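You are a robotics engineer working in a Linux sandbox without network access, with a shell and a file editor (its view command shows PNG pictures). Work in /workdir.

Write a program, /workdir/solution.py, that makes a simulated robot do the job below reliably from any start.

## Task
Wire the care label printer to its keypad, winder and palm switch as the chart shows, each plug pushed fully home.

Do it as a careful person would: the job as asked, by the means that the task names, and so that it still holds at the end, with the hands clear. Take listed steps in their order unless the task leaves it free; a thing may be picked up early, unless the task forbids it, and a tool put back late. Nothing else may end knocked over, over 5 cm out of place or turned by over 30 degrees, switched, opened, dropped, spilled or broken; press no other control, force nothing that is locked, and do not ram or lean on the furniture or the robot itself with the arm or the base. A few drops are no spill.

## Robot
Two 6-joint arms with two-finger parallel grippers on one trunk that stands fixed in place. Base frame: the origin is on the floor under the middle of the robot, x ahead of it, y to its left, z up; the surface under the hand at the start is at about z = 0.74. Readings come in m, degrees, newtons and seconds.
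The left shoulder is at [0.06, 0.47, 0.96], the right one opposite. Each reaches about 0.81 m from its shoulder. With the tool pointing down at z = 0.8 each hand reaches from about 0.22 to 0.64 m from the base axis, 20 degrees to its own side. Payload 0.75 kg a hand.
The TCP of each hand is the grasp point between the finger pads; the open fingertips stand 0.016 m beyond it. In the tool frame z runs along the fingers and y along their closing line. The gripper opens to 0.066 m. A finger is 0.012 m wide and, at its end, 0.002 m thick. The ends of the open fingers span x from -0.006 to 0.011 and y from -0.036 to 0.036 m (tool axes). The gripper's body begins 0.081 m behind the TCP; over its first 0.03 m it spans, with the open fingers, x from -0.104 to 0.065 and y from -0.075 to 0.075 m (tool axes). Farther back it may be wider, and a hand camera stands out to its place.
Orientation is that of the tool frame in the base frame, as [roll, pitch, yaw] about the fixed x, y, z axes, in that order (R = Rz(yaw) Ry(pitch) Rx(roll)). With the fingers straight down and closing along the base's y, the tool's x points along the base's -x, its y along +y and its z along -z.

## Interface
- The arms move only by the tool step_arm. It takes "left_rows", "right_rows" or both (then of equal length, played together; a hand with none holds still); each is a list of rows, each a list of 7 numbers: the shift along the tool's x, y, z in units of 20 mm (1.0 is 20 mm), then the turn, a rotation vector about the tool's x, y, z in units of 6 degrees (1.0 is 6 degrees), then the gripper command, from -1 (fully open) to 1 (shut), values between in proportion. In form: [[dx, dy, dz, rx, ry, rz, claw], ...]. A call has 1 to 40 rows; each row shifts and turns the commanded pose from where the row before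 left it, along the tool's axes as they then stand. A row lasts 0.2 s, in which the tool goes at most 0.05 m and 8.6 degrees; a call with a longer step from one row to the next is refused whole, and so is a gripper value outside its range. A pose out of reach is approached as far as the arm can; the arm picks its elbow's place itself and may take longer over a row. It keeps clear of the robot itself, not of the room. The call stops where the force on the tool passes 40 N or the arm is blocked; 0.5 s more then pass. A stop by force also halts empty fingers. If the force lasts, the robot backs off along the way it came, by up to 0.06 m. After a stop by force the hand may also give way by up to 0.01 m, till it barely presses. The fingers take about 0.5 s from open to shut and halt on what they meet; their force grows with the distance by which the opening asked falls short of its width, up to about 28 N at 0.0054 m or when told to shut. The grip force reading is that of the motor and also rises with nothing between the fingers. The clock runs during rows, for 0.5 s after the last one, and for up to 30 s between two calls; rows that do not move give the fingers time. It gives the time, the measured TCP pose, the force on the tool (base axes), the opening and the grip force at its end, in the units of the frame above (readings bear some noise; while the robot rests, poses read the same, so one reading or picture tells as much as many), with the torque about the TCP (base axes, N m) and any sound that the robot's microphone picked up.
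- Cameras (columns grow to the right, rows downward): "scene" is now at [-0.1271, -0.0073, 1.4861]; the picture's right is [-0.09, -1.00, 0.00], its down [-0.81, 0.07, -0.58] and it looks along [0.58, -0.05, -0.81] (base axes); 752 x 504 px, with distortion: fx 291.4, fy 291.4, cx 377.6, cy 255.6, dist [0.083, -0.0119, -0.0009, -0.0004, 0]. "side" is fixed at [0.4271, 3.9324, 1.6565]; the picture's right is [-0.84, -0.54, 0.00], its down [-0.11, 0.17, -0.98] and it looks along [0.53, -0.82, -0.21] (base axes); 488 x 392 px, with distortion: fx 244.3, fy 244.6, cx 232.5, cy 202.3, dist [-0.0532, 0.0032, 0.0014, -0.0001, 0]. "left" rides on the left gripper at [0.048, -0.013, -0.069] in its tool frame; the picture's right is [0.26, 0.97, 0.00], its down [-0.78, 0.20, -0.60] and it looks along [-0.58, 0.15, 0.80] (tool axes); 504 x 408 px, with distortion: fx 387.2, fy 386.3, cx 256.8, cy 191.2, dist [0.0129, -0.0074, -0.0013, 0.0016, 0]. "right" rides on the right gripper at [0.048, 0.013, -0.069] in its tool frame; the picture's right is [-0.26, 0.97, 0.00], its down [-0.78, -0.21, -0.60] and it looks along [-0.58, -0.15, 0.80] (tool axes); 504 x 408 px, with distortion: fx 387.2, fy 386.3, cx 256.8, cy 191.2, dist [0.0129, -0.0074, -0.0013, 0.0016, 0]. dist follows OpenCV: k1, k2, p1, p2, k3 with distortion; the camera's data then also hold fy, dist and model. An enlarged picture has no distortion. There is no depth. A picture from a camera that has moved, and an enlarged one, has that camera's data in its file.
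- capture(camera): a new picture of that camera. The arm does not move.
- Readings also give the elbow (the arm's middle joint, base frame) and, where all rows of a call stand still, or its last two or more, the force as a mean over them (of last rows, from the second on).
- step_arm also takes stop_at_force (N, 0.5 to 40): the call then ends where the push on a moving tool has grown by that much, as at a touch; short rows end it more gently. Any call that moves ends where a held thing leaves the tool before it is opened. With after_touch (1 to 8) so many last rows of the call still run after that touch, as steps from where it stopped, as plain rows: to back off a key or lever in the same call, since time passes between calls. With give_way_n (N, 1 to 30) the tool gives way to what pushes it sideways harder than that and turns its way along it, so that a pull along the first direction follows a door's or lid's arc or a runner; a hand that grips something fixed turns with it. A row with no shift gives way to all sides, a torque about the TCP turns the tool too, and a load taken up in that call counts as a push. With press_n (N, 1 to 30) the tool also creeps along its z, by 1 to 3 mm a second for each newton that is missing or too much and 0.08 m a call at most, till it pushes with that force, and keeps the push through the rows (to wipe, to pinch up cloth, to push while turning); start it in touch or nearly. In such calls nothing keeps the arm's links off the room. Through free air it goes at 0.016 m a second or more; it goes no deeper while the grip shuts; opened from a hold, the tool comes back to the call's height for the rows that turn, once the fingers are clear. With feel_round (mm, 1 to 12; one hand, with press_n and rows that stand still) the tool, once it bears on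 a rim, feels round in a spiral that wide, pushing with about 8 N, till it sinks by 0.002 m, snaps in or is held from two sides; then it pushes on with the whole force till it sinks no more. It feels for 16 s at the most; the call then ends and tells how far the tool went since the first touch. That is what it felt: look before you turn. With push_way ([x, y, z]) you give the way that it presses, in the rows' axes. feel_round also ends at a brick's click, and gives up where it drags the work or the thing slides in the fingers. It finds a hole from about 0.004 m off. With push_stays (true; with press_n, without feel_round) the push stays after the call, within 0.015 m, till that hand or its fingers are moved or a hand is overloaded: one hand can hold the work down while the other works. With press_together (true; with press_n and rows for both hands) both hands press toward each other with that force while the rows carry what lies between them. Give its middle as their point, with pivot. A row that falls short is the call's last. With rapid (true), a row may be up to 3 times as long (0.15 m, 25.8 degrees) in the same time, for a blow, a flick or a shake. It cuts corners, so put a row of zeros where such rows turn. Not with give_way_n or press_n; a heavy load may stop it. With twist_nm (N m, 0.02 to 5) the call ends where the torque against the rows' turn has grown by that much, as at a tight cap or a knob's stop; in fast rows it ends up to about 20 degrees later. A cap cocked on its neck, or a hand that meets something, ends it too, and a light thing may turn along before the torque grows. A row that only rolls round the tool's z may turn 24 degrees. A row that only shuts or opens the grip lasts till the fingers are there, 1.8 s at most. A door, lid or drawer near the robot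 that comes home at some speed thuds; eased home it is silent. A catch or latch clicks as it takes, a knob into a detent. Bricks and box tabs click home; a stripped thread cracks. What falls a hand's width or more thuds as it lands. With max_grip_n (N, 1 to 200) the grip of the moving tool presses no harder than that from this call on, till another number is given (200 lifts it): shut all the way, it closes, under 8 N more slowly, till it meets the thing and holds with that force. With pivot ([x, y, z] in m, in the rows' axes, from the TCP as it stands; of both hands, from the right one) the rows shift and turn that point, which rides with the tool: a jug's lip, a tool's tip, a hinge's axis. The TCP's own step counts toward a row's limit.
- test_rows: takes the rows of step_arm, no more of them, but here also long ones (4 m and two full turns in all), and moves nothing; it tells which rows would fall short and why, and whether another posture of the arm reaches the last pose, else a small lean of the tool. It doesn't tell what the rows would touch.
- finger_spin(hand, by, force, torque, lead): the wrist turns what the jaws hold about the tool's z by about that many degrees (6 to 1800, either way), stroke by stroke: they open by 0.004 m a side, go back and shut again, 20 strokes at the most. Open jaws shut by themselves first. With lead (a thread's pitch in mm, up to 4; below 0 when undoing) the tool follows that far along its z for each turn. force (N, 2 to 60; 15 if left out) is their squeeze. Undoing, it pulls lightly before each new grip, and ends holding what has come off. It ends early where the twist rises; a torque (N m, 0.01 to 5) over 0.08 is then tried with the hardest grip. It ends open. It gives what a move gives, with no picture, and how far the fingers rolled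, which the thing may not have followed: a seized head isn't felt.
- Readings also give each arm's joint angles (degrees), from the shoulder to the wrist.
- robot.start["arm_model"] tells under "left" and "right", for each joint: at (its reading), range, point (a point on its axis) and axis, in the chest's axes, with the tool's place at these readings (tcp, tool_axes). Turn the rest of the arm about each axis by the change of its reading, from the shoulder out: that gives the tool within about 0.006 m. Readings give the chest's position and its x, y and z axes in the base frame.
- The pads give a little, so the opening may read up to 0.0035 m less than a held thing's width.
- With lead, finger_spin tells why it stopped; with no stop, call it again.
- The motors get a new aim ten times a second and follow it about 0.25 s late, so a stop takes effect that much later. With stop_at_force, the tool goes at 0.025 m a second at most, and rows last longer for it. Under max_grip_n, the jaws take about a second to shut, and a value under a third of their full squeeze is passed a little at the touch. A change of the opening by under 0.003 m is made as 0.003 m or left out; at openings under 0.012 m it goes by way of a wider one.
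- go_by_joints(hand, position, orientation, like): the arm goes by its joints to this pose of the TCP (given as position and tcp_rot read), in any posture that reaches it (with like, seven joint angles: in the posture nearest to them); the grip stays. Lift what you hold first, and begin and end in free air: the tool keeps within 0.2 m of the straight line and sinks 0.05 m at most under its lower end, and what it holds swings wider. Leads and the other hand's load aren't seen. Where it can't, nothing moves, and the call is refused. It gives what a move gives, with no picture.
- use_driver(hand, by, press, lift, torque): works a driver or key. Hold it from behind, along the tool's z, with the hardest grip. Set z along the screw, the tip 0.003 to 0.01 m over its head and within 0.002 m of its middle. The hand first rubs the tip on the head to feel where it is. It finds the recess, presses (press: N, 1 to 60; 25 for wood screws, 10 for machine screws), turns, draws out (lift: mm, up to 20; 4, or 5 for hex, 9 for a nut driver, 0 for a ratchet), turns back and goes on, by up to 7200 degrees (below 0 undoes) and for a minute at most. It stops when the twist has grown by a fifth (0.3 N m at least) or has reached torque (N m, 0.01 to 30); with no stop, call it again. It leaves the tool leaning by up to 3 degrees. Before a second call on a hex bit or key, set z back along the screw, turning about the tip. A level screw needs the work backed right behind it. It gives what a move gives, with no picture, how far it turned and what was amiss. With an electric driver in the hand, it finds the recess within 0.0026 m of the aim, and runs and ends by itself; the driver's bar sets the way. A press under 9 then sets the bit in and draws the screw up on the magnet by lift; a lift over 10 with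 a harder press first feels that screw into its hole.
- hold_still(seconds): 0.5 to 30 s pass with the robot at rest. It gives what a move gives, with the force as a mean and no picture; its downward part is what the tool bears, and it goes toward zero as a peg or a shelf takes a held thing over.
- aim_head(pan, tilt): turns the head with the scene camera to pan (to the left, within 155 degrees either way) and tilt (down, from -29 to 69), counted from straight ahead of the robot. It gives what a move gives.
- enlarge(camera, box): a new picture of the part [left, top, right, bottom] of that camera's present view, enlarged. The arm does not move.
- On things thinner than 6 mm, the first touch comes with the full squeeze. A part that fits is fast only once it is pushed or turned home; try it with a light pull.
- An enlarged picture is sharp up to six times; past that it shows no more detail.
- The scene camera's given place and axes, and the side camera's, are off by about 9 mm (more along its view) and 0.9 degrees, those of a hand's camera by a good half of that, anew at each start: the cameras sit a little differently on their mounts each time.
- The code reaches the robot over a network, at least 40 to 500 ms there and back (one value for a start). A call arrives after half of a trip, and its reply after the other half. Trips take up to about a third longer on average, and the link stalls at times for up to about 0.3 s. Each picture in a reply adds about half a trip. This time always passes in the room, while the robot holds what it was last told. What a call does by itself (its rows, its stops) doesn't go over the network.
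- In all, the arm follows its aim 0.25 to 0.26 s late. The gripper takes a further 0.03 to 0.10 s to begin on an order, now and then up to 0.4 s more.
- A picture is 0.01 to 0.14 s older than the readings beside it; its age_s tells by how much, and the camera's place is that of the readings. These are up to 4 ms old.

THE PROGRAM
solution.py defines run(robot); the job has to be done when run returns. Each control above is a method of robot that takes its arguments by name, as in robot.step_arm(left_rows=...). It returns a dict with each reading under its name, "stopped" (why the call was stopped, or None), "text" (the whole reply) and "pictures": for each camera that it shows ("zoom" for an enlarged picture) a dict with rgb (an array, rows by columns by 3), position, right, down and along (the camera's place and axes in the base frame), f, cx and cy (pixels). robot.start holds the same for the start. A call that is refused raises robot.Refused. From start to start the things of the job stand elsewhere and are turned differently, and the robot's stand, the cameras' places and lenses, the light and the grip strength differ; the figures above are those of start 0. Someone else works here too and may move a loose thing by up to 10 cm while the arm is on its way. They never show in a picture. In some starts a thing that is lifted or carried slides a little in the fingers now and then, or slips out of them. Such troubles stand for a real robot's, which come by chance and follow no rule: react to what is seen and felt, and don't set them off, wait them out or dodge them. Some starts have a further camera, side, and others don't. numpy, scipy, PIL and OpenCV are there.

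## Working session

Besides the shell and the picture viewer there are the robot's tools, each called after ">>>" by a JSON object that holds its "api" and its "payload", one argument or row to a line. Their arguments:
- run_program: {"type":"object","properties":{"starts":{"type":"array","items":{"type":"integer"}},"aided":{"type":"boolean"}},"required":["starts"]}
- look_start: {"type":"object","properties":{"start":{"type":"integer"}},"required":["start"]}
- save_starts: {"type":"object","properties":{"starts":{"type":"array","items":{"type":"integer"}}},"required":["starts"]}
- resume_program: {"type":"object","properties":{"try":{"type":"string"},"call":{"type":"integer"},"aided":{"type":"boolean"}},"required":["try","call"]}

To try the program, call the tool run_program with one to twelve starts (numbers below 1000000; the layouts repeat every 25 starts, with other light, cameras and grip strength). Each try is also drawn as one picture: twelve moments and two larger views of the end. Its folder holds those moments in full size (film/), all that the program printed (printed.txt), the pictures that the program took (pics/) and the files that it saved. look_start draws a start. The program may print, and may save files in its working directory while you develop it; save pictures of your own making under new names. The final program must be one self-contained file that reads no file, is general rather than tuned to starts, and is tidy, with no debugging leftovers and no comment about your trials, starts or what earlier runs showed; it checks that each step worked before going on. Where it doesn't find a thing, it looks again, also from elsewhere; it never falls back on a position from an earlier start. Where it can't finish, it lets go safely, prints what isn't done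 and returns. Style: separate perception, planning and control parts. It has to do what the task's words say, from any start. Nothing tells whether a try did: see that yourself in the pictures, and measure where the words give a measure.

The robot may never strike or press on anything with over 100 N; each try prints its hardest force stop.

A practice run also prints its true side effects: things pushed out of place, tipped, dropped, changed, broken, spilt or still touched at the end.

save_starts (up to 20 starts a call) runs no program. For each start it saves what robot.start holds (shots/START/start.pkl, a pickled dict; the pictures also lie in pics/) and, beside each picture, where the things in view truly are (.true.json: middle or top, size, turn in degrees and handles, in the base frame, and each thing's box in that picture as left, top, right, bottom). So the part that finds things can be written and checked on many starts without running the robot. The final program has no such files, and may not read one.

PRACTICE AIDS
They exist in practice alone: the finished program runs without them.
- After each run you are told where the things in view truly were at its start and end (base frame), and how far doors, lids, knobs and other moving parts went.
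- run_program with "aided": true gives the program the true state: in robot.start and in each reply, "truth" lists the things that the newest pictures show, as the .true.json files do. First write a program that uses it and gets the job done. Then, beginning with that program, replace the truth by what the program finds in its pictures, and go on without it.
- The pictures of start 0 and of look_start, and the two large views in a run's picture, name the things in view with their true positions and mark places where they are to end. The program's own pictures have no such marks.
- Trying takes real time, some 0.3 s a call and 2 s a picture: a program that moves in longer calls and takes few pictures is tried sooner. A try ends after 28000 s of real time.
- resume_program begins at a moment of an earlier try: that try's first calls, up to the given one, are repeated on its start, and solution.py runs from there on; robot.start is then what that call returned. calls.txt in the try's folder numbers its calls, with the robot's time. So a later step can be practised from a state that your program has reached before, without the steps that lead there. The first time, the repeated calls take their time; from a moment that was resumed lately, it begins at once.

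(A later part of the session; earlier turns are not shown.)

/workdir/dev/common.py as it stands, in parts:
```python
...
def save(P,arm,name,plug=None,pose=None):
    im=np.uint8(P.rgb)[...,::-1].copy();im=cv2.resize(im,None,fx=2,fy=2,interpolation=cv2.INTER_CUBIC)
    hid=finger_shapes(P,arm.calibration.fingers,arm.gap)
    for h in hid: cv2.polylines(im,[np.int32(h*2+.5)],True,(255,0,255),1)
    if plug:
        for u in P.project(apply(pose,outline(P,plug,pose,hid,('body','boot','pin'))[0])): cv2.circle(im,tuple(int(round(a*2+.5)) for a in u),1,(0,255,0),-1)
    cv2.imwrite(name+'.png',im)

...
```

View /workdir/v/a.png

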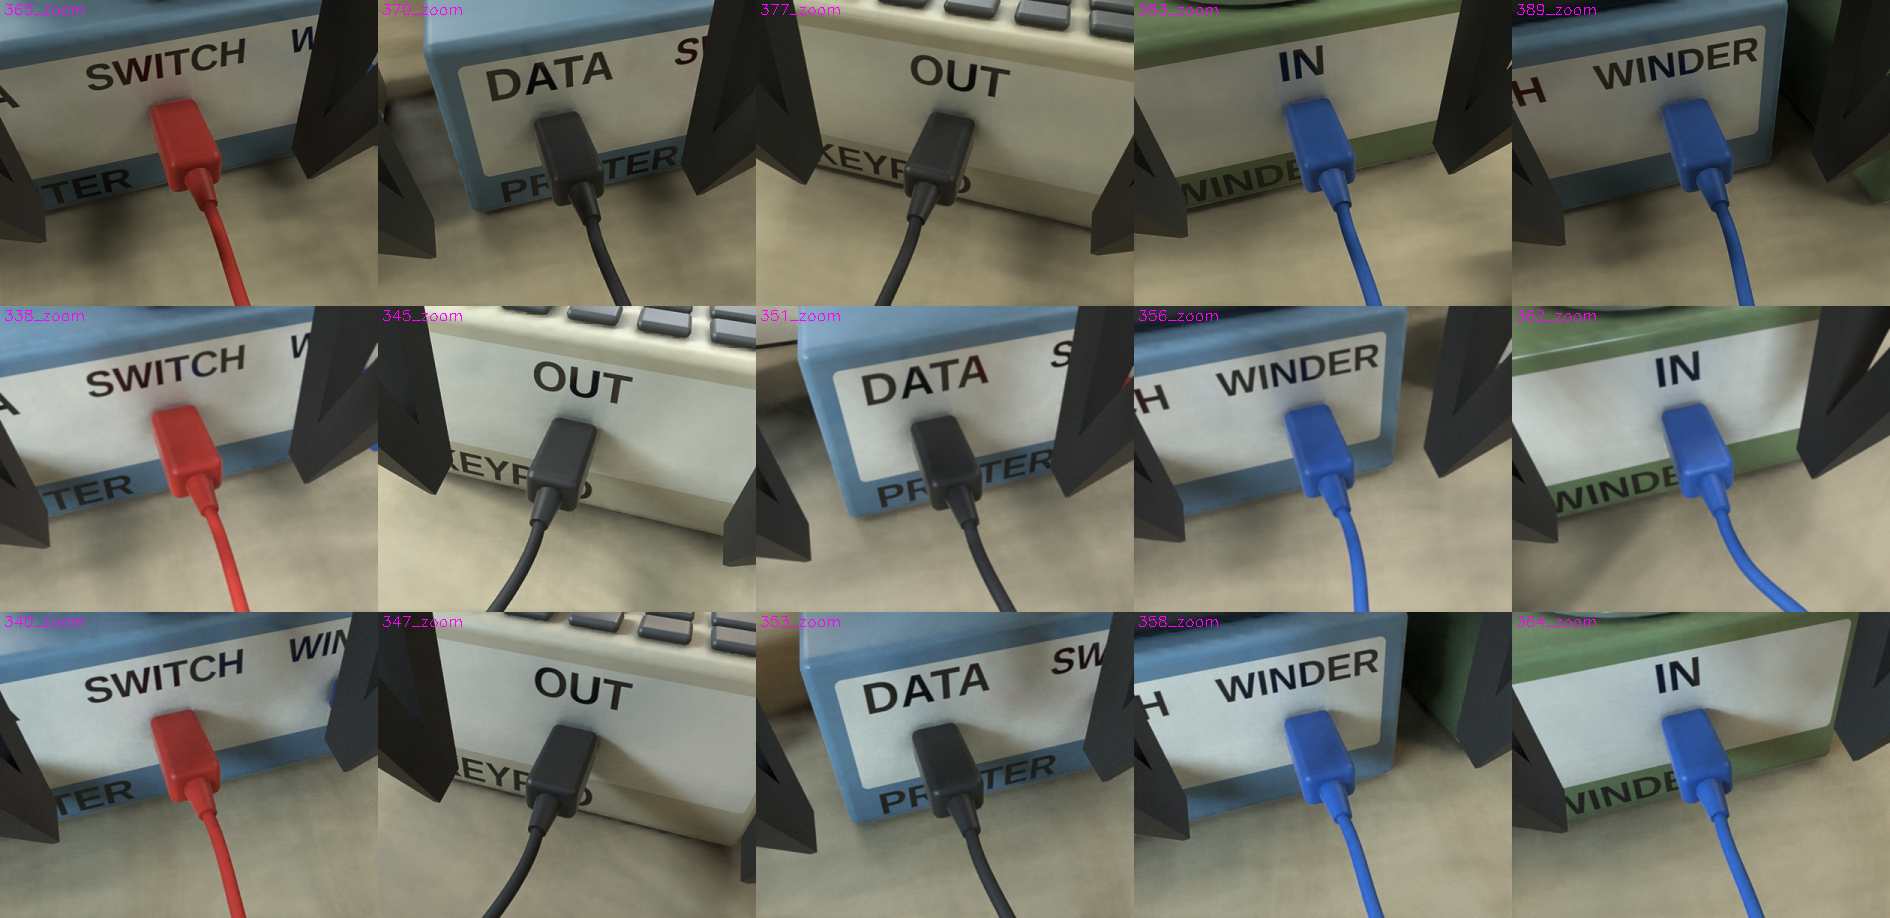

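>>> {"api": "run_program", "payload": {
  "starts": [1019,2044,3013,4007,5018,6021,7020,8024,9009,10015,11022,12016]
}}

```text
start 1019: the program ran to its end; ended at 517 s after 329 calls; force stops 0; side effects: none; picture: runs/036_start1019/film.png
truly, at the start (base frame, m): black lead middle [0.312, 0.035, 0.743]; black plug middle [0.386, 0.14, 0.747], turned -81.0 degrees; black plug middle [0.414, -0.043, 0.747], turned -81.0 degrees; blue lead middle [0.353, -0.266, 0.743]; blue plug middle [0.443, -0.183, 0.747], turned -88.0 degrees; blue plug middle [0.447, -0.343, 0.747], turned -88.0 degrees; red lead middle [0.29, -0.28, 0.743]; red plug middle [0.425, -0.138, 0.747], turned -94.0 degrees; palm switch middle [0.383, -0.461, 0.77], turned -94.0 degrees; label keypad middle [0.572, 0.111, 0.782], turned -67.0 degrees; care label printer middle [0.58, -0.143, 0.82], turned -86.0 degrees; label winder middle [0.592, -0.402, 0.807], turned -122.0 degrees
truly, at the end (base frame, m): black lead middle [0.407, -0.012, 0.764]; black plug middle [0.499, 0.08, 0.784], turned -67.0 degrees; black plug middle [0.497, -0.074, 0.785], turned -85.0 degrees; blue lead middle [0.434, -0.283, 0.769]; blue plug middle [0.518, -0.222, 0.785], turned -86.0 degrees; blue plug middle [0.535, -0.366, 0.785], turned -122.0 degrees; red lead middle [0.34, -0.283, 0.752]; red plug middle [0.513, -0.147, 0.785], turned -86.0 degrees; palm switch middle [0.383, -0.461, 0.77], turned -94.0 degrees; label winder middle [0.592, -0.402, 0.807], turned -122.0 degrees; care label printer middle [0.58, -0.143, 0.82], turned -86.0 degrees; label keypad middle [0.572, 0.111, 0.782], turned -67.0 degrees
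done: black plug in OUT of the keypad
done: black plug in DATA of the printer
done: blue plug in WINDER of the printer
done: blue plug in IN of the winder
done: red plug in SWITCH of the printer

start 2044: the program ran to its end; ended at 512 s after 324 calls; force stops 0; side effects: none; picture: runs/036_start2044/film.png
truly, at the start (base frame, m): black lead middle [0.312, 0.035, 0.743]; black plug middle [0.386, 0.14, 0.747], turned -81.0 degrees; black plug middle [0.414, -0.043, 0.747], turned -81.0 degrees; blue lead middle [0.353, -0.266, 0.743]; blue plug middle [0.443, -0.183, 0.747], turned -88.0 degrees; blue plug middle [0.447, -0.343, 0.747], turned -88.0 degrees; red lead middle [0.29, -0.279, 0.743]; red plug middle [0.425, -0.138, 0.747], turned -94.0 degrees; label keypad middle [0.572, 0.111, 0.782], turned -67.0 degrees; palm switch middle [0.383, -0.461, 0.77], turned -94.0 degrees; care label printer middle [0.58, -0.143, 0.82], turned -86.0 degrees; label winder middle [0.593, -0.402, 0.807], turned -122.0 degrees
truly, at the end (base frame, m): black lead middle [0.407, -0.011, 0.762]; black plug middle [0.499, 0.081, 0.784], turned -67.0 degrees; black plug middle [0.497, -0.073, 0.784], turned -86.0 degrees; blue lead middle [0.434, -0.283, 0.769]; blue plug middle [0.518, -0.222, 0.785], turned -86.0 degrees; blue plug middle [0.535, -0.365, 0.785], turned -122.0 degrees; red lead middle [0.34, -0.283, 0.752]; red plug middle [0.513, -0.147, 0.785], turned -86.0 degrees; palm switch middle [0.383, -0.461, 0.77], turned -94.0 degrees; label winder middle [0.593, -0.402, 0.807], turned -122.0 degrees; care label printer middle [0.58, -0.143, 0.82], turned -86.0 degrees; label keypad middle [0.572, 0.111, 0.782], turned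 -67.0 degrees
done: black plug in OUT of the keypad
done: black plug in DATA of the printer
done: blue plug in WINDER of the printer
done: blue plug in IN of the winder
done: red plug in SWITCH of the printer

start 3013: the program ran to its end; ended at 536 s after 320 calls; force stops 0; side effects: none; picture: runs/036_start3013/film.png
truly, at the start (base frame, m): black lead middle [0.295, 0.026, 0.743]; black plug middle [0.418, 0.064, 0.747], turned -119.0 degrees; black plug middle [0.328, -0.098, 0.747], turned -119.0 degrees; blue lead middle [0.288, -0.266, 0.743]; blue plug middle [0.401, -0.219, 0.747], turned -108.0 degrees; blue plug middle [0.352, -0.371, 0.747], turned -108.0 degrees; red lead middle [0.273, -0.313, 0.743]; red plug middle [0.384, -0.152, 0.747], turned -85.0 degrees; label keypad middle [0.583, 0.099, 0.782], turned -61.0 degrees; care label printer middle [0.566, -0.164, 0.82], turned -98.0 degrees; palm switch middle [0.393, -0.478, 0.77], turned -85.0 degrees; label winder middle [0.578, -0.378, 0.807], turned -88.0 degrees
truly, at the end (base frame, m): black lead middle [0.415, -0.016, 0.763]; black plug middle [0.514, 0.06, 0.785], turned -61.0 degrees; black plug middle [0.499, -0.079, 0.785], turned -97.0 degrees; blue lead middle [0.409, -0.304, 0.775]; blue plug middle [0.488, -0.229, 0.785], turned -98.0 degrees; blue plug middle [0.511, -0.381, 0.785], turned -88.0 degrees; red lead middle [0.345, -0.297, 0.752]; red plug middle [0.499, -0.154, 0.785], turned -98.0 degrees; palm switch middle [0.393, -0.478, 0.77], turned -85.0 degrees; label winder middle [0.579, -0.378, 0.807], turned -88.0 degrees; care label printer middle [0.566, -0.164, 0.82], turned -98.0 degrees; label keypad middle [0.583, 0.099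, 0.782], turned -61.0 degrees
done: black plug in DATA of the printer
done: black plug in OUT of the keypad
done: blue plug in WINDER of the printer
done: blue plug in IN of the winder
done: red plug in SWITCH of the printer

start 4007: the program ran to its end; ended at 539 s after 327 calls; force stops 0; side effects: none; picture: runs/036_start4007/film.png
truly, at the start (base frame, m): black lead middle [0.358, 0.142, 0.743]; black plug middle [0.48, 0.183, 0.747], turned -118.0 degrees; black plug middle [0.394, 0.019, 0.747], turned -118.0 degrees; blue lead middle [0.364, -0.245, 0.743]; blue plug middle [0.451, -0.158, 0.747], turned -86.0 degrees; blue plug middle [0.462, -0.318, 0.747], turned -86.0 degrees; red lead middle [0.344, -0.266, 0.743]; red plug middle [0.457, -0.107, 0.747], turned -85.0 degrees; care label printer middle [0.609, -0.11, 0.82], turned -94.0 degrees; palm switch middle [0.461, -0.433, 0.77], turned -85.0 degrees; label winder middle [0.616, -0.352, 0.807], turned -104.0 degrees; label keypad middle [0.631, 0.132, 0.782], turned -86.0 degrees
truly, at the end (base frame, m): black lead middle [0.452, 0.051, 0.765]; black plug middle [0.552, 0.127, 0.784], turned -86.0 degrees; black plug middle [0.535, -0.031, 0.785], turned -94.0 degrees; blue lead middle [0.451, -0.25, 0.774]; blue plug middle [0.536, -0.181, 0.785], turned -94.0 degrees; blue plug middle [0.551, -0.336, 0.785], turned -104.0 degrees; red lead middle [0.396, -0.254, 0.752]; red plug middle [0.541, -0.106, 0.785], turned -94.0 degrees; palm switch middle [0.461, -0.433, 0.77], turned -85.0 degrees; label winder middle [0.617, -0.352, 0.807], turned -104.0 degrees; care label printer middle [0.609, -0.11, 0.82], turned -94.0 degrees; label keypad middle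 [0.631, 0.132, 0.782], turned -86.0 degrees
done: black plug in OUT of the keypad
done: black plug in DATA of the printer
done: blue plug in WINDER of the printer
done: blue plug in IN of the winder
done: red plug in SWITCH of the printer

start 5018: the program ran to its end; ended at 567 s after 353 calls; force stops 0; side effects: none; picture: runs/036_start5018/film.png
truly, at the start (base frame, m): black lead middle [0.347, 0.072, 0.743]; black plug middle [0.431, 0.169, 0.747], turned -87.0 degrees; black plug middle [0.441, -0.016, 0.747], turned -87.0 degrees; blue lead middle [0.335, -0.311, 0.743]; blue plug middle [0.432, -0.237, 0.747], turned -94.0 degrees; blue plug middle [0.422, -0.397, 0.747], turned -94.0 degrees; red lead middle [0.313, -0.311, 0.743]; red plug middle [0.436, -0.159, 0.747], turned -89.0 degrees; label keypad middle [0.562, 0.109, 0.782], turned -64.0 degrees; care label printer middle [0.554, -0.155, 0.82], turned -91.0 degrees
truly, at the end (base frame, m): black lead middle [0.393, -0.011, 0.761]; black plug middle [0.491, 0.077, 0.784], turned -66.0 degrees; black plug middle [0.478, -0.078, 0.785], turned -91.0 degrees; blue lead middle [0.404, -0.301, 0.773]; blue plug middle [0.485, -0.228, 0.785], turned -91.0 degrees; blue plug middle [0.51, -0.371, 0.785], turned -93.0 degrees; red lead middle [0.346, -0.303, 0.752]; red plug middle [0.487, -0.153, 0.785], turned -91.0 degrees; palm switch middle [0.42, -0.485, 0.77], turned -89.0 degrees; label winder middle [0.578, -0.375, 0.807], turned -93.0 degrees; care label printer middle [0.555, -0.155, 0.82], turned -91.0 degrees; label keypad middle [0.563, 0.11, 0.782], turned -65.0 degrees
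done: black plug in OUT of the keypad
done: black plug in DATA of the printer
done: blue plug in IN of the winder
done: blue plug in WINDER of the printer
done: red plug in SWITCH of the printer

start 6021: the program ran to its end; ended at 520 s after 327 calls; force stops 0; side effects: none; picture: runs/036_start6021/film.png
truly, at the start (base frame, m): black lead middle [0.292, 0.002, 0.743]; black plug middle [0.385, 0.091, 0.747], turned -92.0 degrees; black plug middle [0.378, -0.094, 0.747], turned -92.0 degrees; blue lead middle [0.348, -0.308, 0.743]; blue plug middle [0.424, -0.213, 0.747], turned -80.0 degrees; blue plug middle [0.452, -0.371, 0.747], turned -80.0 degrees; red lead middle [0.298, -0.273, 0.743]; red plug middle [0.45, -0.15, 0.747], turned -101.0 degrees; palm switch middle [0.368, -0.465, 0.77], turned -101.0 degrees; label keypad middle [0.572, 0.116, 0.782], turned -66.0 degrees; care label printer middle [0.572, -0.148, 0.82], turned -87.0 degrees; label winder middle [0.589, -0.366, 0.807], turned -83.0 degrees
truly, at the end (base frame, m): black lead middle [0.404, -0.01, 0.765]; black plug middle [0.5, 0.084, 0.785], turned -66.0 degrees; black plug middle [0.489, -0.078, 0.785], turned -87.0 degrees; blue lead middle [0.423, -0.308, 0.774]; blue plug middle [0.508, -0.227, 0.785], turned -87.0 degrees; blue plug middle [0.522, -0.374, 0.785], turned -83.0 degrees; red lead middle [0.327, -0.28, 0.752]; red plug middle [0.504, -0.152, 0.785], turned -87.0 degrees; palm switch middle [0.368, -0.465, 0.77], turned -101.0 degrees; label winder middle [0.589, -0.366, 0.807], turned -83.0 degrees; care label printer middle [0.572, -0.148, 0.82], turned -87.0 degrees; label keypad middle [0.572, 0.116, 0.782], turned -66.0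 degrees
done: black plug in OUT of the keypad
done: black plug in DATA of the printer
done: blue plug in WINDER of the printer
done: blue plug in IN of the winder
done: red plug in SWITCH of the printer

start 7020: the program ran to its end; ended at 685 s after 379 calls; force stops 0; side effects: none; picture: runs/036_start7020/film.png
truly, at the start (base frame, m): black lead middle [0.255, -0.039, 0.743]; black plug middle [0.346, 0.052, 0.747], turned -91.0 degrees; black plug middle [0.344, -0.133, 0.747], turned -91.0 degrees; blue lead middle [0.289, -0.289, 0.743]; blue plug middle [0.41, -0.272, 0.747], turned -123.0 degrees; blue plug middle [0.323, -0.406, 0.747], turned -123.0 degrees; red lead middle [0.256, -0.34, 0.743]; red plug middle [0.368, -0.18, 0.747], turned -85.0 degrees; palm switch middle [0.376, -0.506, 0.77], turned -85.0 degrees; label keypad middle [0.557, 0.047, 0.782], turned -85.0 degrees; label winder middle [0.569, -0.436, 0.807], turned -90.0 degrees; care label printer middle [0.539, -0.203, 0.82], turned -91.0 degrees
truly, at the end (base frame, m): black lead middle [0.38, -0.042, 0.767]; black plug middle [0.479, 0.041, 0.785], turned -85.0 degrees; black plug middle [0.462, -0.126, 0.785], turned -91.0 degrees; blue lead middle [0.394, -0.359, 0.775]; blue plug middle [0.469, -0.276, 0.785], turned -91.0 degrees; blue plug middle [0.501, -0.436, 0.785], turned -90.0 degrees; red lead middle [0.312, -0.337, 0.752]; red plug middle [0.471, -0.201, 0.785], turned -92.0 degrees; palm switch middle [0.376, -0.506, 0.77], turned -85.0 degrees; label winder middle [0.569, -0.436, 0.807], turned -90.0 degrees; care label printer middle [0.539, -0.203, 0.82], turned -91.0 degrees; label keypad middle [0.557, 0.047, 0.782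], turned -85.0 degrees
done: black plug in OUT of the keypad
done: black plug in DATA of the printer
done: blue plug in WINDER of the printer
done: blue plug in IN of the winder
done: red plug in SWITCH of the printer

start 8024: the program ran to its end; ended at 561 s after 334 calls; force stops 0; side effects: none; picture: runs/036_start8024/film.png
truly, at the start (base frame, m): black lead middle [0.311, 0.041, 0.743]; black plug middle [0.397, 0.136, 0.747], turned -88.0 degrees; black plug middle [0.403, -0.048, 0.747], turned -88.0 degrees; blue lead middle [0.3, -0.302, 0.743]; blue plug middle [0.38, -0.21, 0.747], turned -82.0 degrees; blue plug middle [0.402, -0.368, 0.747], turned -82.0 degrees; red lead middle [0.215, -0.27, 0.741]; red plug middle [0.33, -0.112, 0.747], turned -86.0 degrees; palm switch middle [0.331, -0.438, 0.77], turned -86.0 degrees; label keypad middle [0.572, 0.083, 0.782], turned -104.0 degrees; label winder middle [0.579, -0.398, 0.807], turned -108.0 degrees; care label printer middle [0.553, -0.146, 0.82], turned -92.0 degrees
truly, at the end (base frame, m): black lead middle [0.399, 0.028, 0.768]; black plug middle [0.496, 0.102, 0.784], turned -104.0 degrees; black plug middle [0.477, -0.069, 0.785], turned -92.0 degrees; blue lead middle [0.407, -0.291, 0.772]; blue plug middle [0.483, -0.219, 0.785], turned -92.0 degrees; blue plug middle [0.515, -0.376, 0.785], turned -109.0 degrees; red lead middle [0.303, -0.27, 0.752]; red plug middle [0.485, -0.144, 0.785], turned -92.0 degrees; palm switch middle [0.331, -0.438, 0.77], turned -86.0 degrees; label winder middle [0.579, -0.398, 0.807], turned -108.0 degrees; care label printer middle [0.553, -0.146, 0.82], turned -92.0 degrees; label keypad middle [0.572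, 0.083, 0.782], turned -104.0 degrees
done: black plug in OUT of the keypad
done: black plug in DATA of the printer
done: blue plug in WINDER of the printer
done: blue plug in IN of the winder
done: red plug in SWITCH of the printer

start 9009: the program ran to its end; ended at 560 s after 327 calls; force stops 0; side effects: none; picture: runs/036_start9009/film.png
truly, at the start (base frame, m): black lead middle [0.278, 0.058, 0.743]; black plug middle [0.384, 0.13, 0.747], turned -102.0 degrees; black plug middle [0.346, -0.051, 0.747], turned -102.0 degrees; blue lead middle [0.246, -0.249, 0.743]; blue plug middle [0.277, -0.131, 0.747], turned -55.0 degrees; blue plug middle [0.368, -0.263, 0.747], turned -55.0 degrees; red lead middle [0.312, -0.274, 0.744]; red plug middle [0.435, -0.123, 0.747], turned -89.0 degrees; care label printer middle [0.562, -0.146, 0.82], turned -89.0 degrees; palm switch middle [0.417, -0.449, 0.77], turned -89.0 degrees; label keypad middle [0.606, 0.075, 0.782], turned -104.0 degrees; label winder middle [0.605, -0.378, 0.807], turned -98.0 degrees
truly, at the end (base frame, m): black lead middle [0.42, 0.024, 0.77]; black plug middle [0.53, 0.094, 0.785], turned -104.0 degrees; black plug middle [0.482, -0.073, 0.785], turned -89.0 degrees; blue lead middle [0.426, -0.297, 0.766]; blue plug middle [0.496, -0.223, 0.785], turned -89.0 degrees; blue plug middle [0.538, -0.369, 0.785], turned -98.0 degrees; red lead middle [0.371, -0.285, 0.753]; red plug middle [0.494, -0.148, 0.785], turned -88.0 degrees; palm switch middle [0.417, -0.449, 0.77], turned -89.0 degrees; label winder middle [0.605, -0.378, 0.807], turned -98.0 degrees; care label printer middle [0.562, -0.146, 0.82], turned -88.0 degrees
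done: black plug in DATA of the printer
done: black plug in OUT of the keypad
done: blue plug in WINDER of the printer
done: blue plug in IN of the winder
done: red plug in SWITCH of the printer

start 10015: the program ran to its end; ended at 572 s after 314 calls; force stops 0; side effects: none; picture: runs/036_start10015/film.png
truly, at the start (base frame, m): black lead middle [0.289, 0.009, 0.743]; black plug middle [0.349, 0.123, 0.747], turned -74.0 degrees; black plug middle [0.4, -0.055, 0.747], turned -74.0 degrees; blue lead middle [0.369, -0.357, 0.743]; blue plug middle [0.421, -0.247, 0.747], turned -66.0 degrees; blue plug middle [0.486, -0.393, 0.747], turned -66.0 degrees; red lead middle [0.256, -0.344, 0.743]; red plug middle [0.335, -0.166, 0.747], turned -74.0 degrees; label keypad middle [0.568, 0.059, 0.782], turned -97.0 degrees; palm switch middle [0.404, -0.484, 0.77], turned -74.0 degrees; care label printer middle [0.57, -0.159, 0.82], turned -92.0 degrees; label winder middle [0.616, -0.384, 0.807], turned -87.0 degrees; wiring chart middle [0.765, -0.042, 0.935], turned -93.0 degrees
truly, at the end (base frame, m): black lead middle [0.401, -0.001, 0.766]; black plug middle [0.49, 0.069, 0.784], turned -97.0 degrees; black plug middle [0.494, -0.081, 0.785], turned -92.0 degrees; blue lead middle [0.434, -0.316, 0.775]; blue plug middle [0.499, -0.231, 0.785], turned -92.0 degrees; blue plug middle [0.548, -0.387, 0.785], turned -87.0 degrees; red lead middle [0.354, -0.314, 0.753]; red plug middle [0.502, -0.156, 0.785], turned -92.0 degrees; palm switch middle [0.404, -0.484, 0.77], turned -74.0 degrees; label winder middle [0.616, -0.384, 0.807], turned -87.0 degrees; care label printer middle [0.57, -0.159, 0.82], turned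 -92.0 degrees; label keypad middle [0.568, 0.06, 0.782], turned -97.0 degrees
done: black plug in OUT of the keypad
done: black plug in DATA of the printer
done: blue plug in WINDER of the printer
done: blue plug in IN of the winder
done: red plug in SWITCH of the printer

start 11022: the program ran to its end; ended at 628 s after 317 calls; force stops 0; side effects: none; picture: runs/036_start11022/film.png
truly, at the start (base frame, m): black lead middle [0.396, 0.105, 0.743]; black plug middle [0.494, 0.188, 0.747], turned -96.0 degrees; black plug middle [0.475, 0.004, 0.747], turned -96.0 degrees; blue lead middle [0.306, -0.309, 0.743]; blue plug middle [0.405, -0.238, 0.747], turned -95.0 degrees; blue plug middle [0.39, -0.397, 0.747], turned -95.0 degrees; red lead middle [0.267, -0.327, 0.743]; red plug middle [0.372, -0.163, 0.747], turned -82.0 degrees; care label printer middle [0.559, -0.156, 0.82], turned -87.0 degrees; palm switch middle [0.393, -0.488, 0.77], turned -82.0 degrees; label winder middle [0.581, -0.387, 0.807], turned -96.0 degrees; label keypad middle [0.608, 0.067, 0.782], turned -97.0 degrees
truly, at the end (base frame, m): black lead middle [0.416, 0.005, 0.769]; black plug middle [0.53, 0.077, 0.785], turned -97.0 degrees; black plug middle [0.477, -0.086, 0.785], turned -87.0 degrees; blue lead middle [0.41, -0.309, 0.773]; blue plug middle [0.496, -0.235, 0.785], turned -87.0 degrees; blue plug middle [0.513, -0.38, 0.785], turned -95.0 degrees; red lead middle [0.338, -0.314, 0.752]; red plug middle [0.492, -0.16, 0.785], turned -87.0 degrees; palm switch middle [0.393, -0.488, 0.77], turned -82.0 degrees; label winder middle [0.581, -0.387, 0.807], turned -96.0 degrees; care label printer middle [0.56, -0.156, 0.82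], turned -87.0 degrees
done: black plug in OUT of the keypad
done: black plug in DATA of the printer
done: blue plug in IN of the winder
done: blue plug in WINDER of the printer
done: red plug in SWITCH of the printer

start 12016: the program ran to its end; ended at 634 s after 323 calls; force stops 0; side effects: none; picture: runs/036_start12016/film.png
truly, at the start (base frame, m): black lead middle [0.277, 0.049, 0.743]; black plug middle [0.401, 0.081, 0.747], turned -121.0 degrees; black plug middle [0.305, -0.077, 0.747], turned -121.0 degrees; blue lead middle [0.316, -0.27, 0.743]; blue plug middle [0.437, -0.252, 0.747], turned -122.0 degrees; blue plug middle [0.351, -0.387, 0.747], turned -122.0 degrees; red lead middle [0.299, -0.306, 0.743]; red plug middle [0.419, -0.152, 0.747], turned -88.0 degrees; label keypad middle [0.553, 0.089, 0.782], turned -86.0 degrees; care label printer middle [0.575, -0.144, 0.82], turned -85.0 degrees; palm switch middle [0.41, -0.477, 0.77], turned -88.0 degrees; label winder middle [0.561, -0.359, 0.807], turned -82.0 degrees
truly, at the end (base frame, m): black lead middle [0.392, -0.003, 0.766]; black plug middle [0.475, 0.084, 0.785], turned -86.0 degrees; black plug middle [0.49, -0.076, 0.784], turned -85.0 degrees; blue lead middle [0.411, -0.301, 0.774]; blue plug middle [0.513, -0.224, 0.785], turned -85.0 degrees; blue plug middle [0.494, -0.368, 0.785], turned -82.0 degrees; red lead middle [0.351, -0.3, 0.752]; red plug middle [0.507, -0.149, 0.785], turned -86.0 degrees; palm switch middle [0.41, -0.477, 0.77], turned -88.0 degrees; label winder middle [0.561, -0.359, 0.807], turned -82.0 degrees; care label printer middle [0.575, -0.144, 0.82], turned -85.0 degrees; label keypad middle [0.553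, 0.089, 0.782], turned -86.0 degrees
done: black plug in DATA of the printer
done: black plug in OUT of the keypad
done: blue plug in IN of the winder
done: blue plug in WINDER of the printer
done: red plug in SWITCH of the printer
```

```bash
cd /workdir && cmp solution.py dev/final_1.py && echo same && wc -l solution.py && ls -d */ && ls -dt */* | head -30
```

```text
same
1767 solution.py
dev/
pics/
runs/
shots/
src/
start0/
v/
runs/036_start7020
runs/036_start12016
runs/036_start5018
runs/036_start8024
runs/036_start9009
runs/036_start1019
runs/036_start3013
runs/036_start10015
runs/036_start11022
runs/036_start2044
runs/036_start4007
runs/036_start6021
v/a.png
v/b.png
dev/meas.py
runs/035_start20
runs/035_start15
runs/035_start16
runs/035_start21
runs/035_start24
runs/035_start18
runs/035_start19
runs/035_start23
runs/035_start22
runs/035_start17
dev/final_1.py
dev/core.py
src/80_hand.py
src/90_job.py
src/58_planning.py
```

```bash
cd /workdir && ls runs/036_start7020 runs/036_start7020/film; for d in runs/036_*; do echo "== $d"; cat $d/printed.txt; done; cat dev/meas.py
```

```text
runs/036_start7020:
calls.txt
film
film.png
pics
printed.txt
solution.py

runs/036_start7020/film:
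00_0s.png
01_26s.png
02_52s.png
03_90s.png
04_118s.png
05_154s.png
06_230s.png
07_289s.png
08_361s.png
09_449s.png
10_557s.png
11_685s.png
== runs/036_start10015
done: black plug in OUT of the keypad
done: black plug in DATA of the printer
done: blue plug in WINDER of the printer
done: blue plug in IN of the winder
done: red plug in SWITCH of the printer
== runs/036_start1019
done: black plug in OUT of the keypad
done: black plug in DATA of the printer
done: blue plug in WINDER of the printer
done: blue plug in IN of the winder
done: red plug in SWITCH of the printer
== runs/036_start11022
done: black plug in OUT of the keypad
done: black plug in DATA of the printer
done: blue plug in IN of the winder
done: blue plug in WINDER of the printer
done: red plug in SWITCH of the printer
== runs/036_start12016
done: black plug in DATA of the printer
done: black plug in OUT of the keypad
done: blue plug in IN of the winder
done: blue plug in WINDER of the printer
done: red plug in SWITCH of the printer
== runs/036_start2044
done: black plug in OUT of the keypad
done: black plug in DATA of the printer
done: blue plug in WINDER of the printer
done: blue plug in IN of the winder
done: red plug in SWITCH of the printer
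== runs/036_start3013
done: black plug in DATA of the printer
done: black plug in OUT of the keypad
done: blue plug in WINDER of the printer
done: blue plug in IN of the winder
done: red plug in SWITCH of the printer
== runs/036_start4007
done: black plug in OUT of the keypad
done: black plug in DATA of the printer
done: blue plug in WINDER of the printer
done: blue plug in IN of the winder
done: red plug in SWITCH of the printer
== runs/036_start5018
done: black plug in OUT of the keypad
done: black plug in DATA of the printer
done: blue plug in IN of the winder
done: blue plug in WINDER of the printer
done: red plug in SWITCH of the printer
== runs/036_start6021
done: black plug in OUT of the keypad
done: black plug in DATA of the printer
done: blue plug in WINDER of the printer
done: blue plug in IN of the winder
done: red plug in SWITCH of the printer
== runs/036_start7020
done: black plug in OUT of the keypad
done: black plug in DATA of the printer
done: blue plug in WINDER of the printer
done: blue plug in IN of the winder
done: red plug in SWITCH of the printer
== runs/036_start8024
done: black plug in OUT of the keypad
done: black plug in DATA of the printer
done: blue plug in WINDER of the printer
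done: blue plug in IN of the winder
done: red plug in SWITCH of the printer
== runs/036_start9009
done: black plug in DATA of the printer
done: black plug in OUT of the keypad
done: blue plug in WINDER of the printer
done: blue plug in IN of the winder
done: red plug in SWITCH of the printer
import numpy as np,sys
# rows: start; plugs OUT DATA WINDER IN SWITCH (x,y); keypad, printer, winder (x,y,turn)
def show(rows):
  for r in rows.strip().split('\n'):
    v=[float(a) for a in r.split()];P=np.reshape(v[1:11],(5,2));D=np.reshape(v[11:],(3,3));out=[]
    for name,p,k in zip('OUT DATA WINDER IN SWITCH'.split(),P,(0,1,1,2,1)):
        a=np.radians(D[k,2]+90);d=p-D[k,:2];out.append(f'{name} {d[0]*np.cos(a)+d[1]*np.sin(a):6.1f},{-d[0]*np.sin(a)+d[1]*np.cos(a):5.1f}')
    print(int(v[0]),' | '.join(out))
show(sys.stdin.read())
```

```bash
cd /workdir && for d in runs/035_*; do echo "== $d"; cat $d/printed.txt; done; grep -n "open(\|np.load\|imwrite\|\.save(\|truth\|pickle" solution.py
```

```text
== runs/035_start15
done: black plug in OUT of the keypad
done: black plug in DATA of the printer
done: blue plug in WINDER of the printer
done: blue plug in IN of the winder
done: red plug in SWITCH of the printer
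== runs/035_start16
black plug in OUT of the keypad: the plug has shifted in the fingers
done: black plug in DATA of the printer
done: black plug in OUT of the keypad
done: blue plug in IN of the winder
done: blue plug in WINDER of the printer
done: red plug in SWITCH of the printer
== runs/035_start17
done: black plug in OUT of the keypad
done: black plug in DATA of the printer
done: blue plug in IN of the winder
done: blue plug in WINDER of the printer
done: red plug in SWITCH of the printer
== runs/035_start18
done: black plug in OUT of the keypad
done: black plug in DATA of the printer
done: blue plug in IN of the winder
done: blue plug in WINDER of the printer
done: red plug in SWITCH of the printer
== runs/035_start19
done: black plug in OUT of the keypad
done: black plug in DATA of the printer
done: blue plug in WINDER of the printer
done: blue plug in IN of the winder
done: red plug in SWITCH of the printer
== runs/035_start20
done: black plug in OUT of the keypad
done: black plug in DATA of the printer
done: blue plug in WINDER of the printer
done: blue plug in IN of the winder
done: red plug in SWITCH of the printer
== runs/035_start21
done: black plug in OUT of the keypad
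done: black plug in DATA of the printer
done: blue plug in WINDER of the printer
done: blue plug in IN of the winder
done: red plug in SWITCH of the printer
== runs/035_start22
done: black plug in OUT of the keypad
done: black plug in DATA of the printer
done: blue plug in IN of the winder
done: blue plug in WINDER of the printer
done: red plug in SWITCH of the printer
== runs/035_start23
done: black plug in OUT of the keypad
done: black plug in DATA of the printer
done: blue plug in WINDER of the printer
done: blue plug in IN of the winder
done: red plug in SWITCH of the printer
== runs/035_start24
done: black plug in OUT of the keypad
done: black plug in DATA of the printer
done: blue plug in WINDER of the printer
done: blue plug in IN of the winder
done: red plug in SWITCH of the printer
```

View /workdir/runs/036_start7020/film.png

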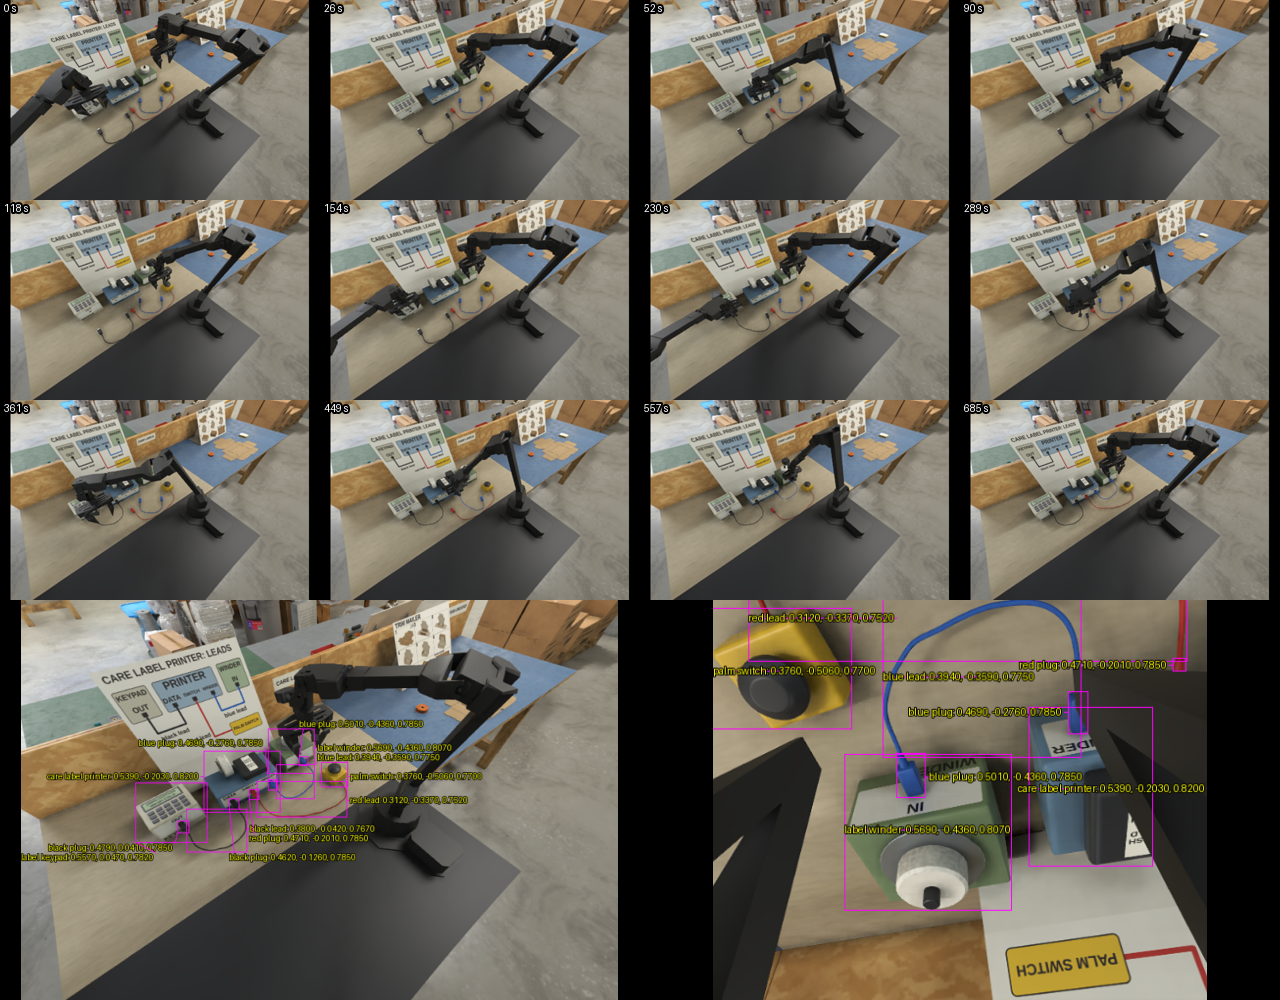

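View /workdir/runs/036_start5018/film.png

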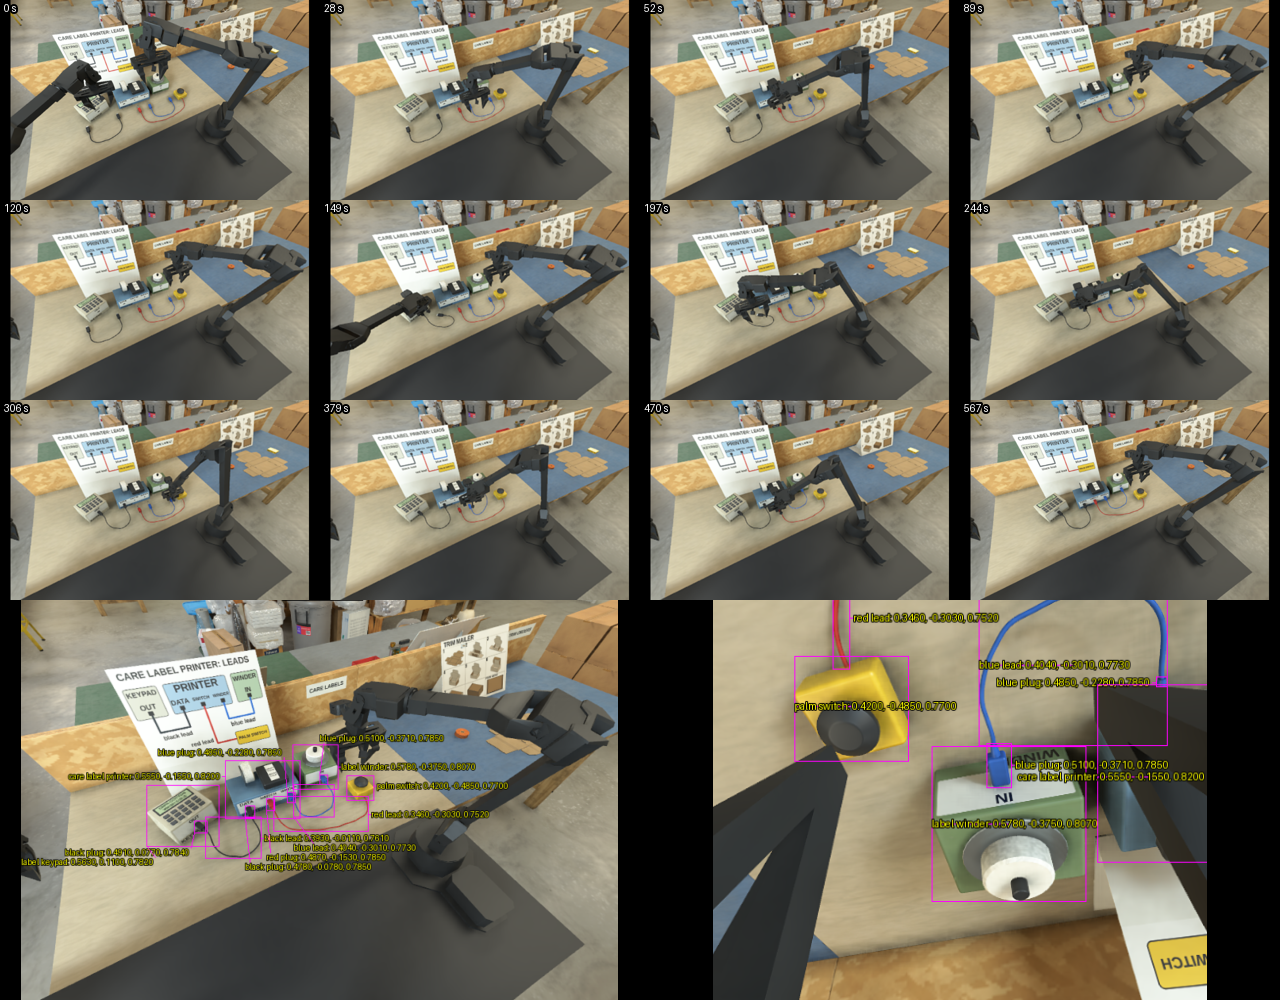

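```bash
cd /workdir && for d in runs/036_* runs/035_*; do echo "$d $(wc -l < $d/calls.txt) $(tail -1 $d/calls.txt | cut -c1-120)"; done; head -20 runs/036_start7020/calls.txt | cut -c1-200; ls runs/036_start7020/pics | tail -20
```

```text
runs/036_start10015 314 314 572.0 s step_arm
runs/036_start1019 329 329 517.1 s step_arm
runs/036_start11022 317 317 628.1 s step_arm
runs/036_start12016 323 323 633.5 s step_arm
runs/036_start2044 324 324 511.8 s step_arm
runs/036_start3013 320 320 535.5 s step_arm
runs/036_start4007 327 327 539.0 s step_arm
runs/036_start5018 353 353 567.0 s step_arm
runs/036_start6021 327 327 519.6 s step_arm
runs/036_start7020 379 379 684.4 s step_arm
runs/036_start8024 334 334 560.5 s step_arm
runs/036_start9009 327 327 560.1 s step_arm
runs/035_start15 340 340 616.3 s step_arm
runs/035_start16 349 349 584.4 s step_arm
runs/035_start17 322 322 519.7 s step_arm
runs/035_start18 322 322 515.7 s step_arm
runs/035_start19 322 322 526.7 s step_arm
runs/035_start20 334 334 618.4 s step_arm
runs/035_start21 322 322 583.9 s step_arm
runs/035_start22 326 326 578.1 s step_arm
runs/035_start23 323 323 541.5 s step_arm
runs/035_start24 348 348 581.7 s step_arm
1 1.9 s step_arm
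2 5.3 s step_arm
3 7.0 s step_arm
4 7.2 s enlarge
5 9.8 s step_arm
6 10.0 s enlarge
7 13.3 s step_arm
8 13.5 s enlarge
9 16.0 s step_arm
10 16.1 s enlarge
11 18.9 s step_arm
12 19.1 s enlarge
13 20.8 s step_arm
14 25.7 s step_arm
15 28.4 s step_arm
16 30.1 s step_arm
17 30.3 s enlarge
18 32.0 s step_arm
19 32.2 s enlarge
20 35.4 s step_arm
397_zoom.json
397_zoom.png
398_zoom.json
398_zoom.png
404_zoom.json
404_zoom.png
405_zoom.json
405_zoom.png
410_zoom.json
410_zoom.png
411_zoom.json
411_zoom.png
415_zoom.json
415_zoom.png
416_zoom.json
416_zoom.png
420_zoom.json
420_zoom.png
421_zoom.json
421_zoom.png
```

```bash
cd /workdir && python3 -c "
from PIL import Image, ImageDraw
import glob
S=[1019,2044,3013,4007,6021,8024,9009,10015,11022,12016]
ims=[]
for s in S:
    f=sorted(glob.glob(f'runs/036_start{s}/film/*.png'))[-1]
    im=Image.open(f).convert('RGB'); w,h=im.size
    im=im.crop((int(w*.12),int(h*.12),int(w*.68),int(h*.78))).resize((640,505),Image.LANCZOS)
    ImageDraw.Draw(im).text((5,5),str(s),fill=(255,0,0)); ims.append(im)
for k,part in enumerate((ims[:6],ims[6:])):
    c=3 if k==0 else 2
    M=Image.new('RGB',(640*c,505*2))
    for i,im in enumerate(part): M.paste(im,(640*(i%c),505*(i//c)))
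    M.save(f'v/end036_{k}.png')
"; for d in runs/036_* runs/035_*; do cmp -s $d/solution.py solution.py || echo "differs $d"; done
```

```text
(no output)
```

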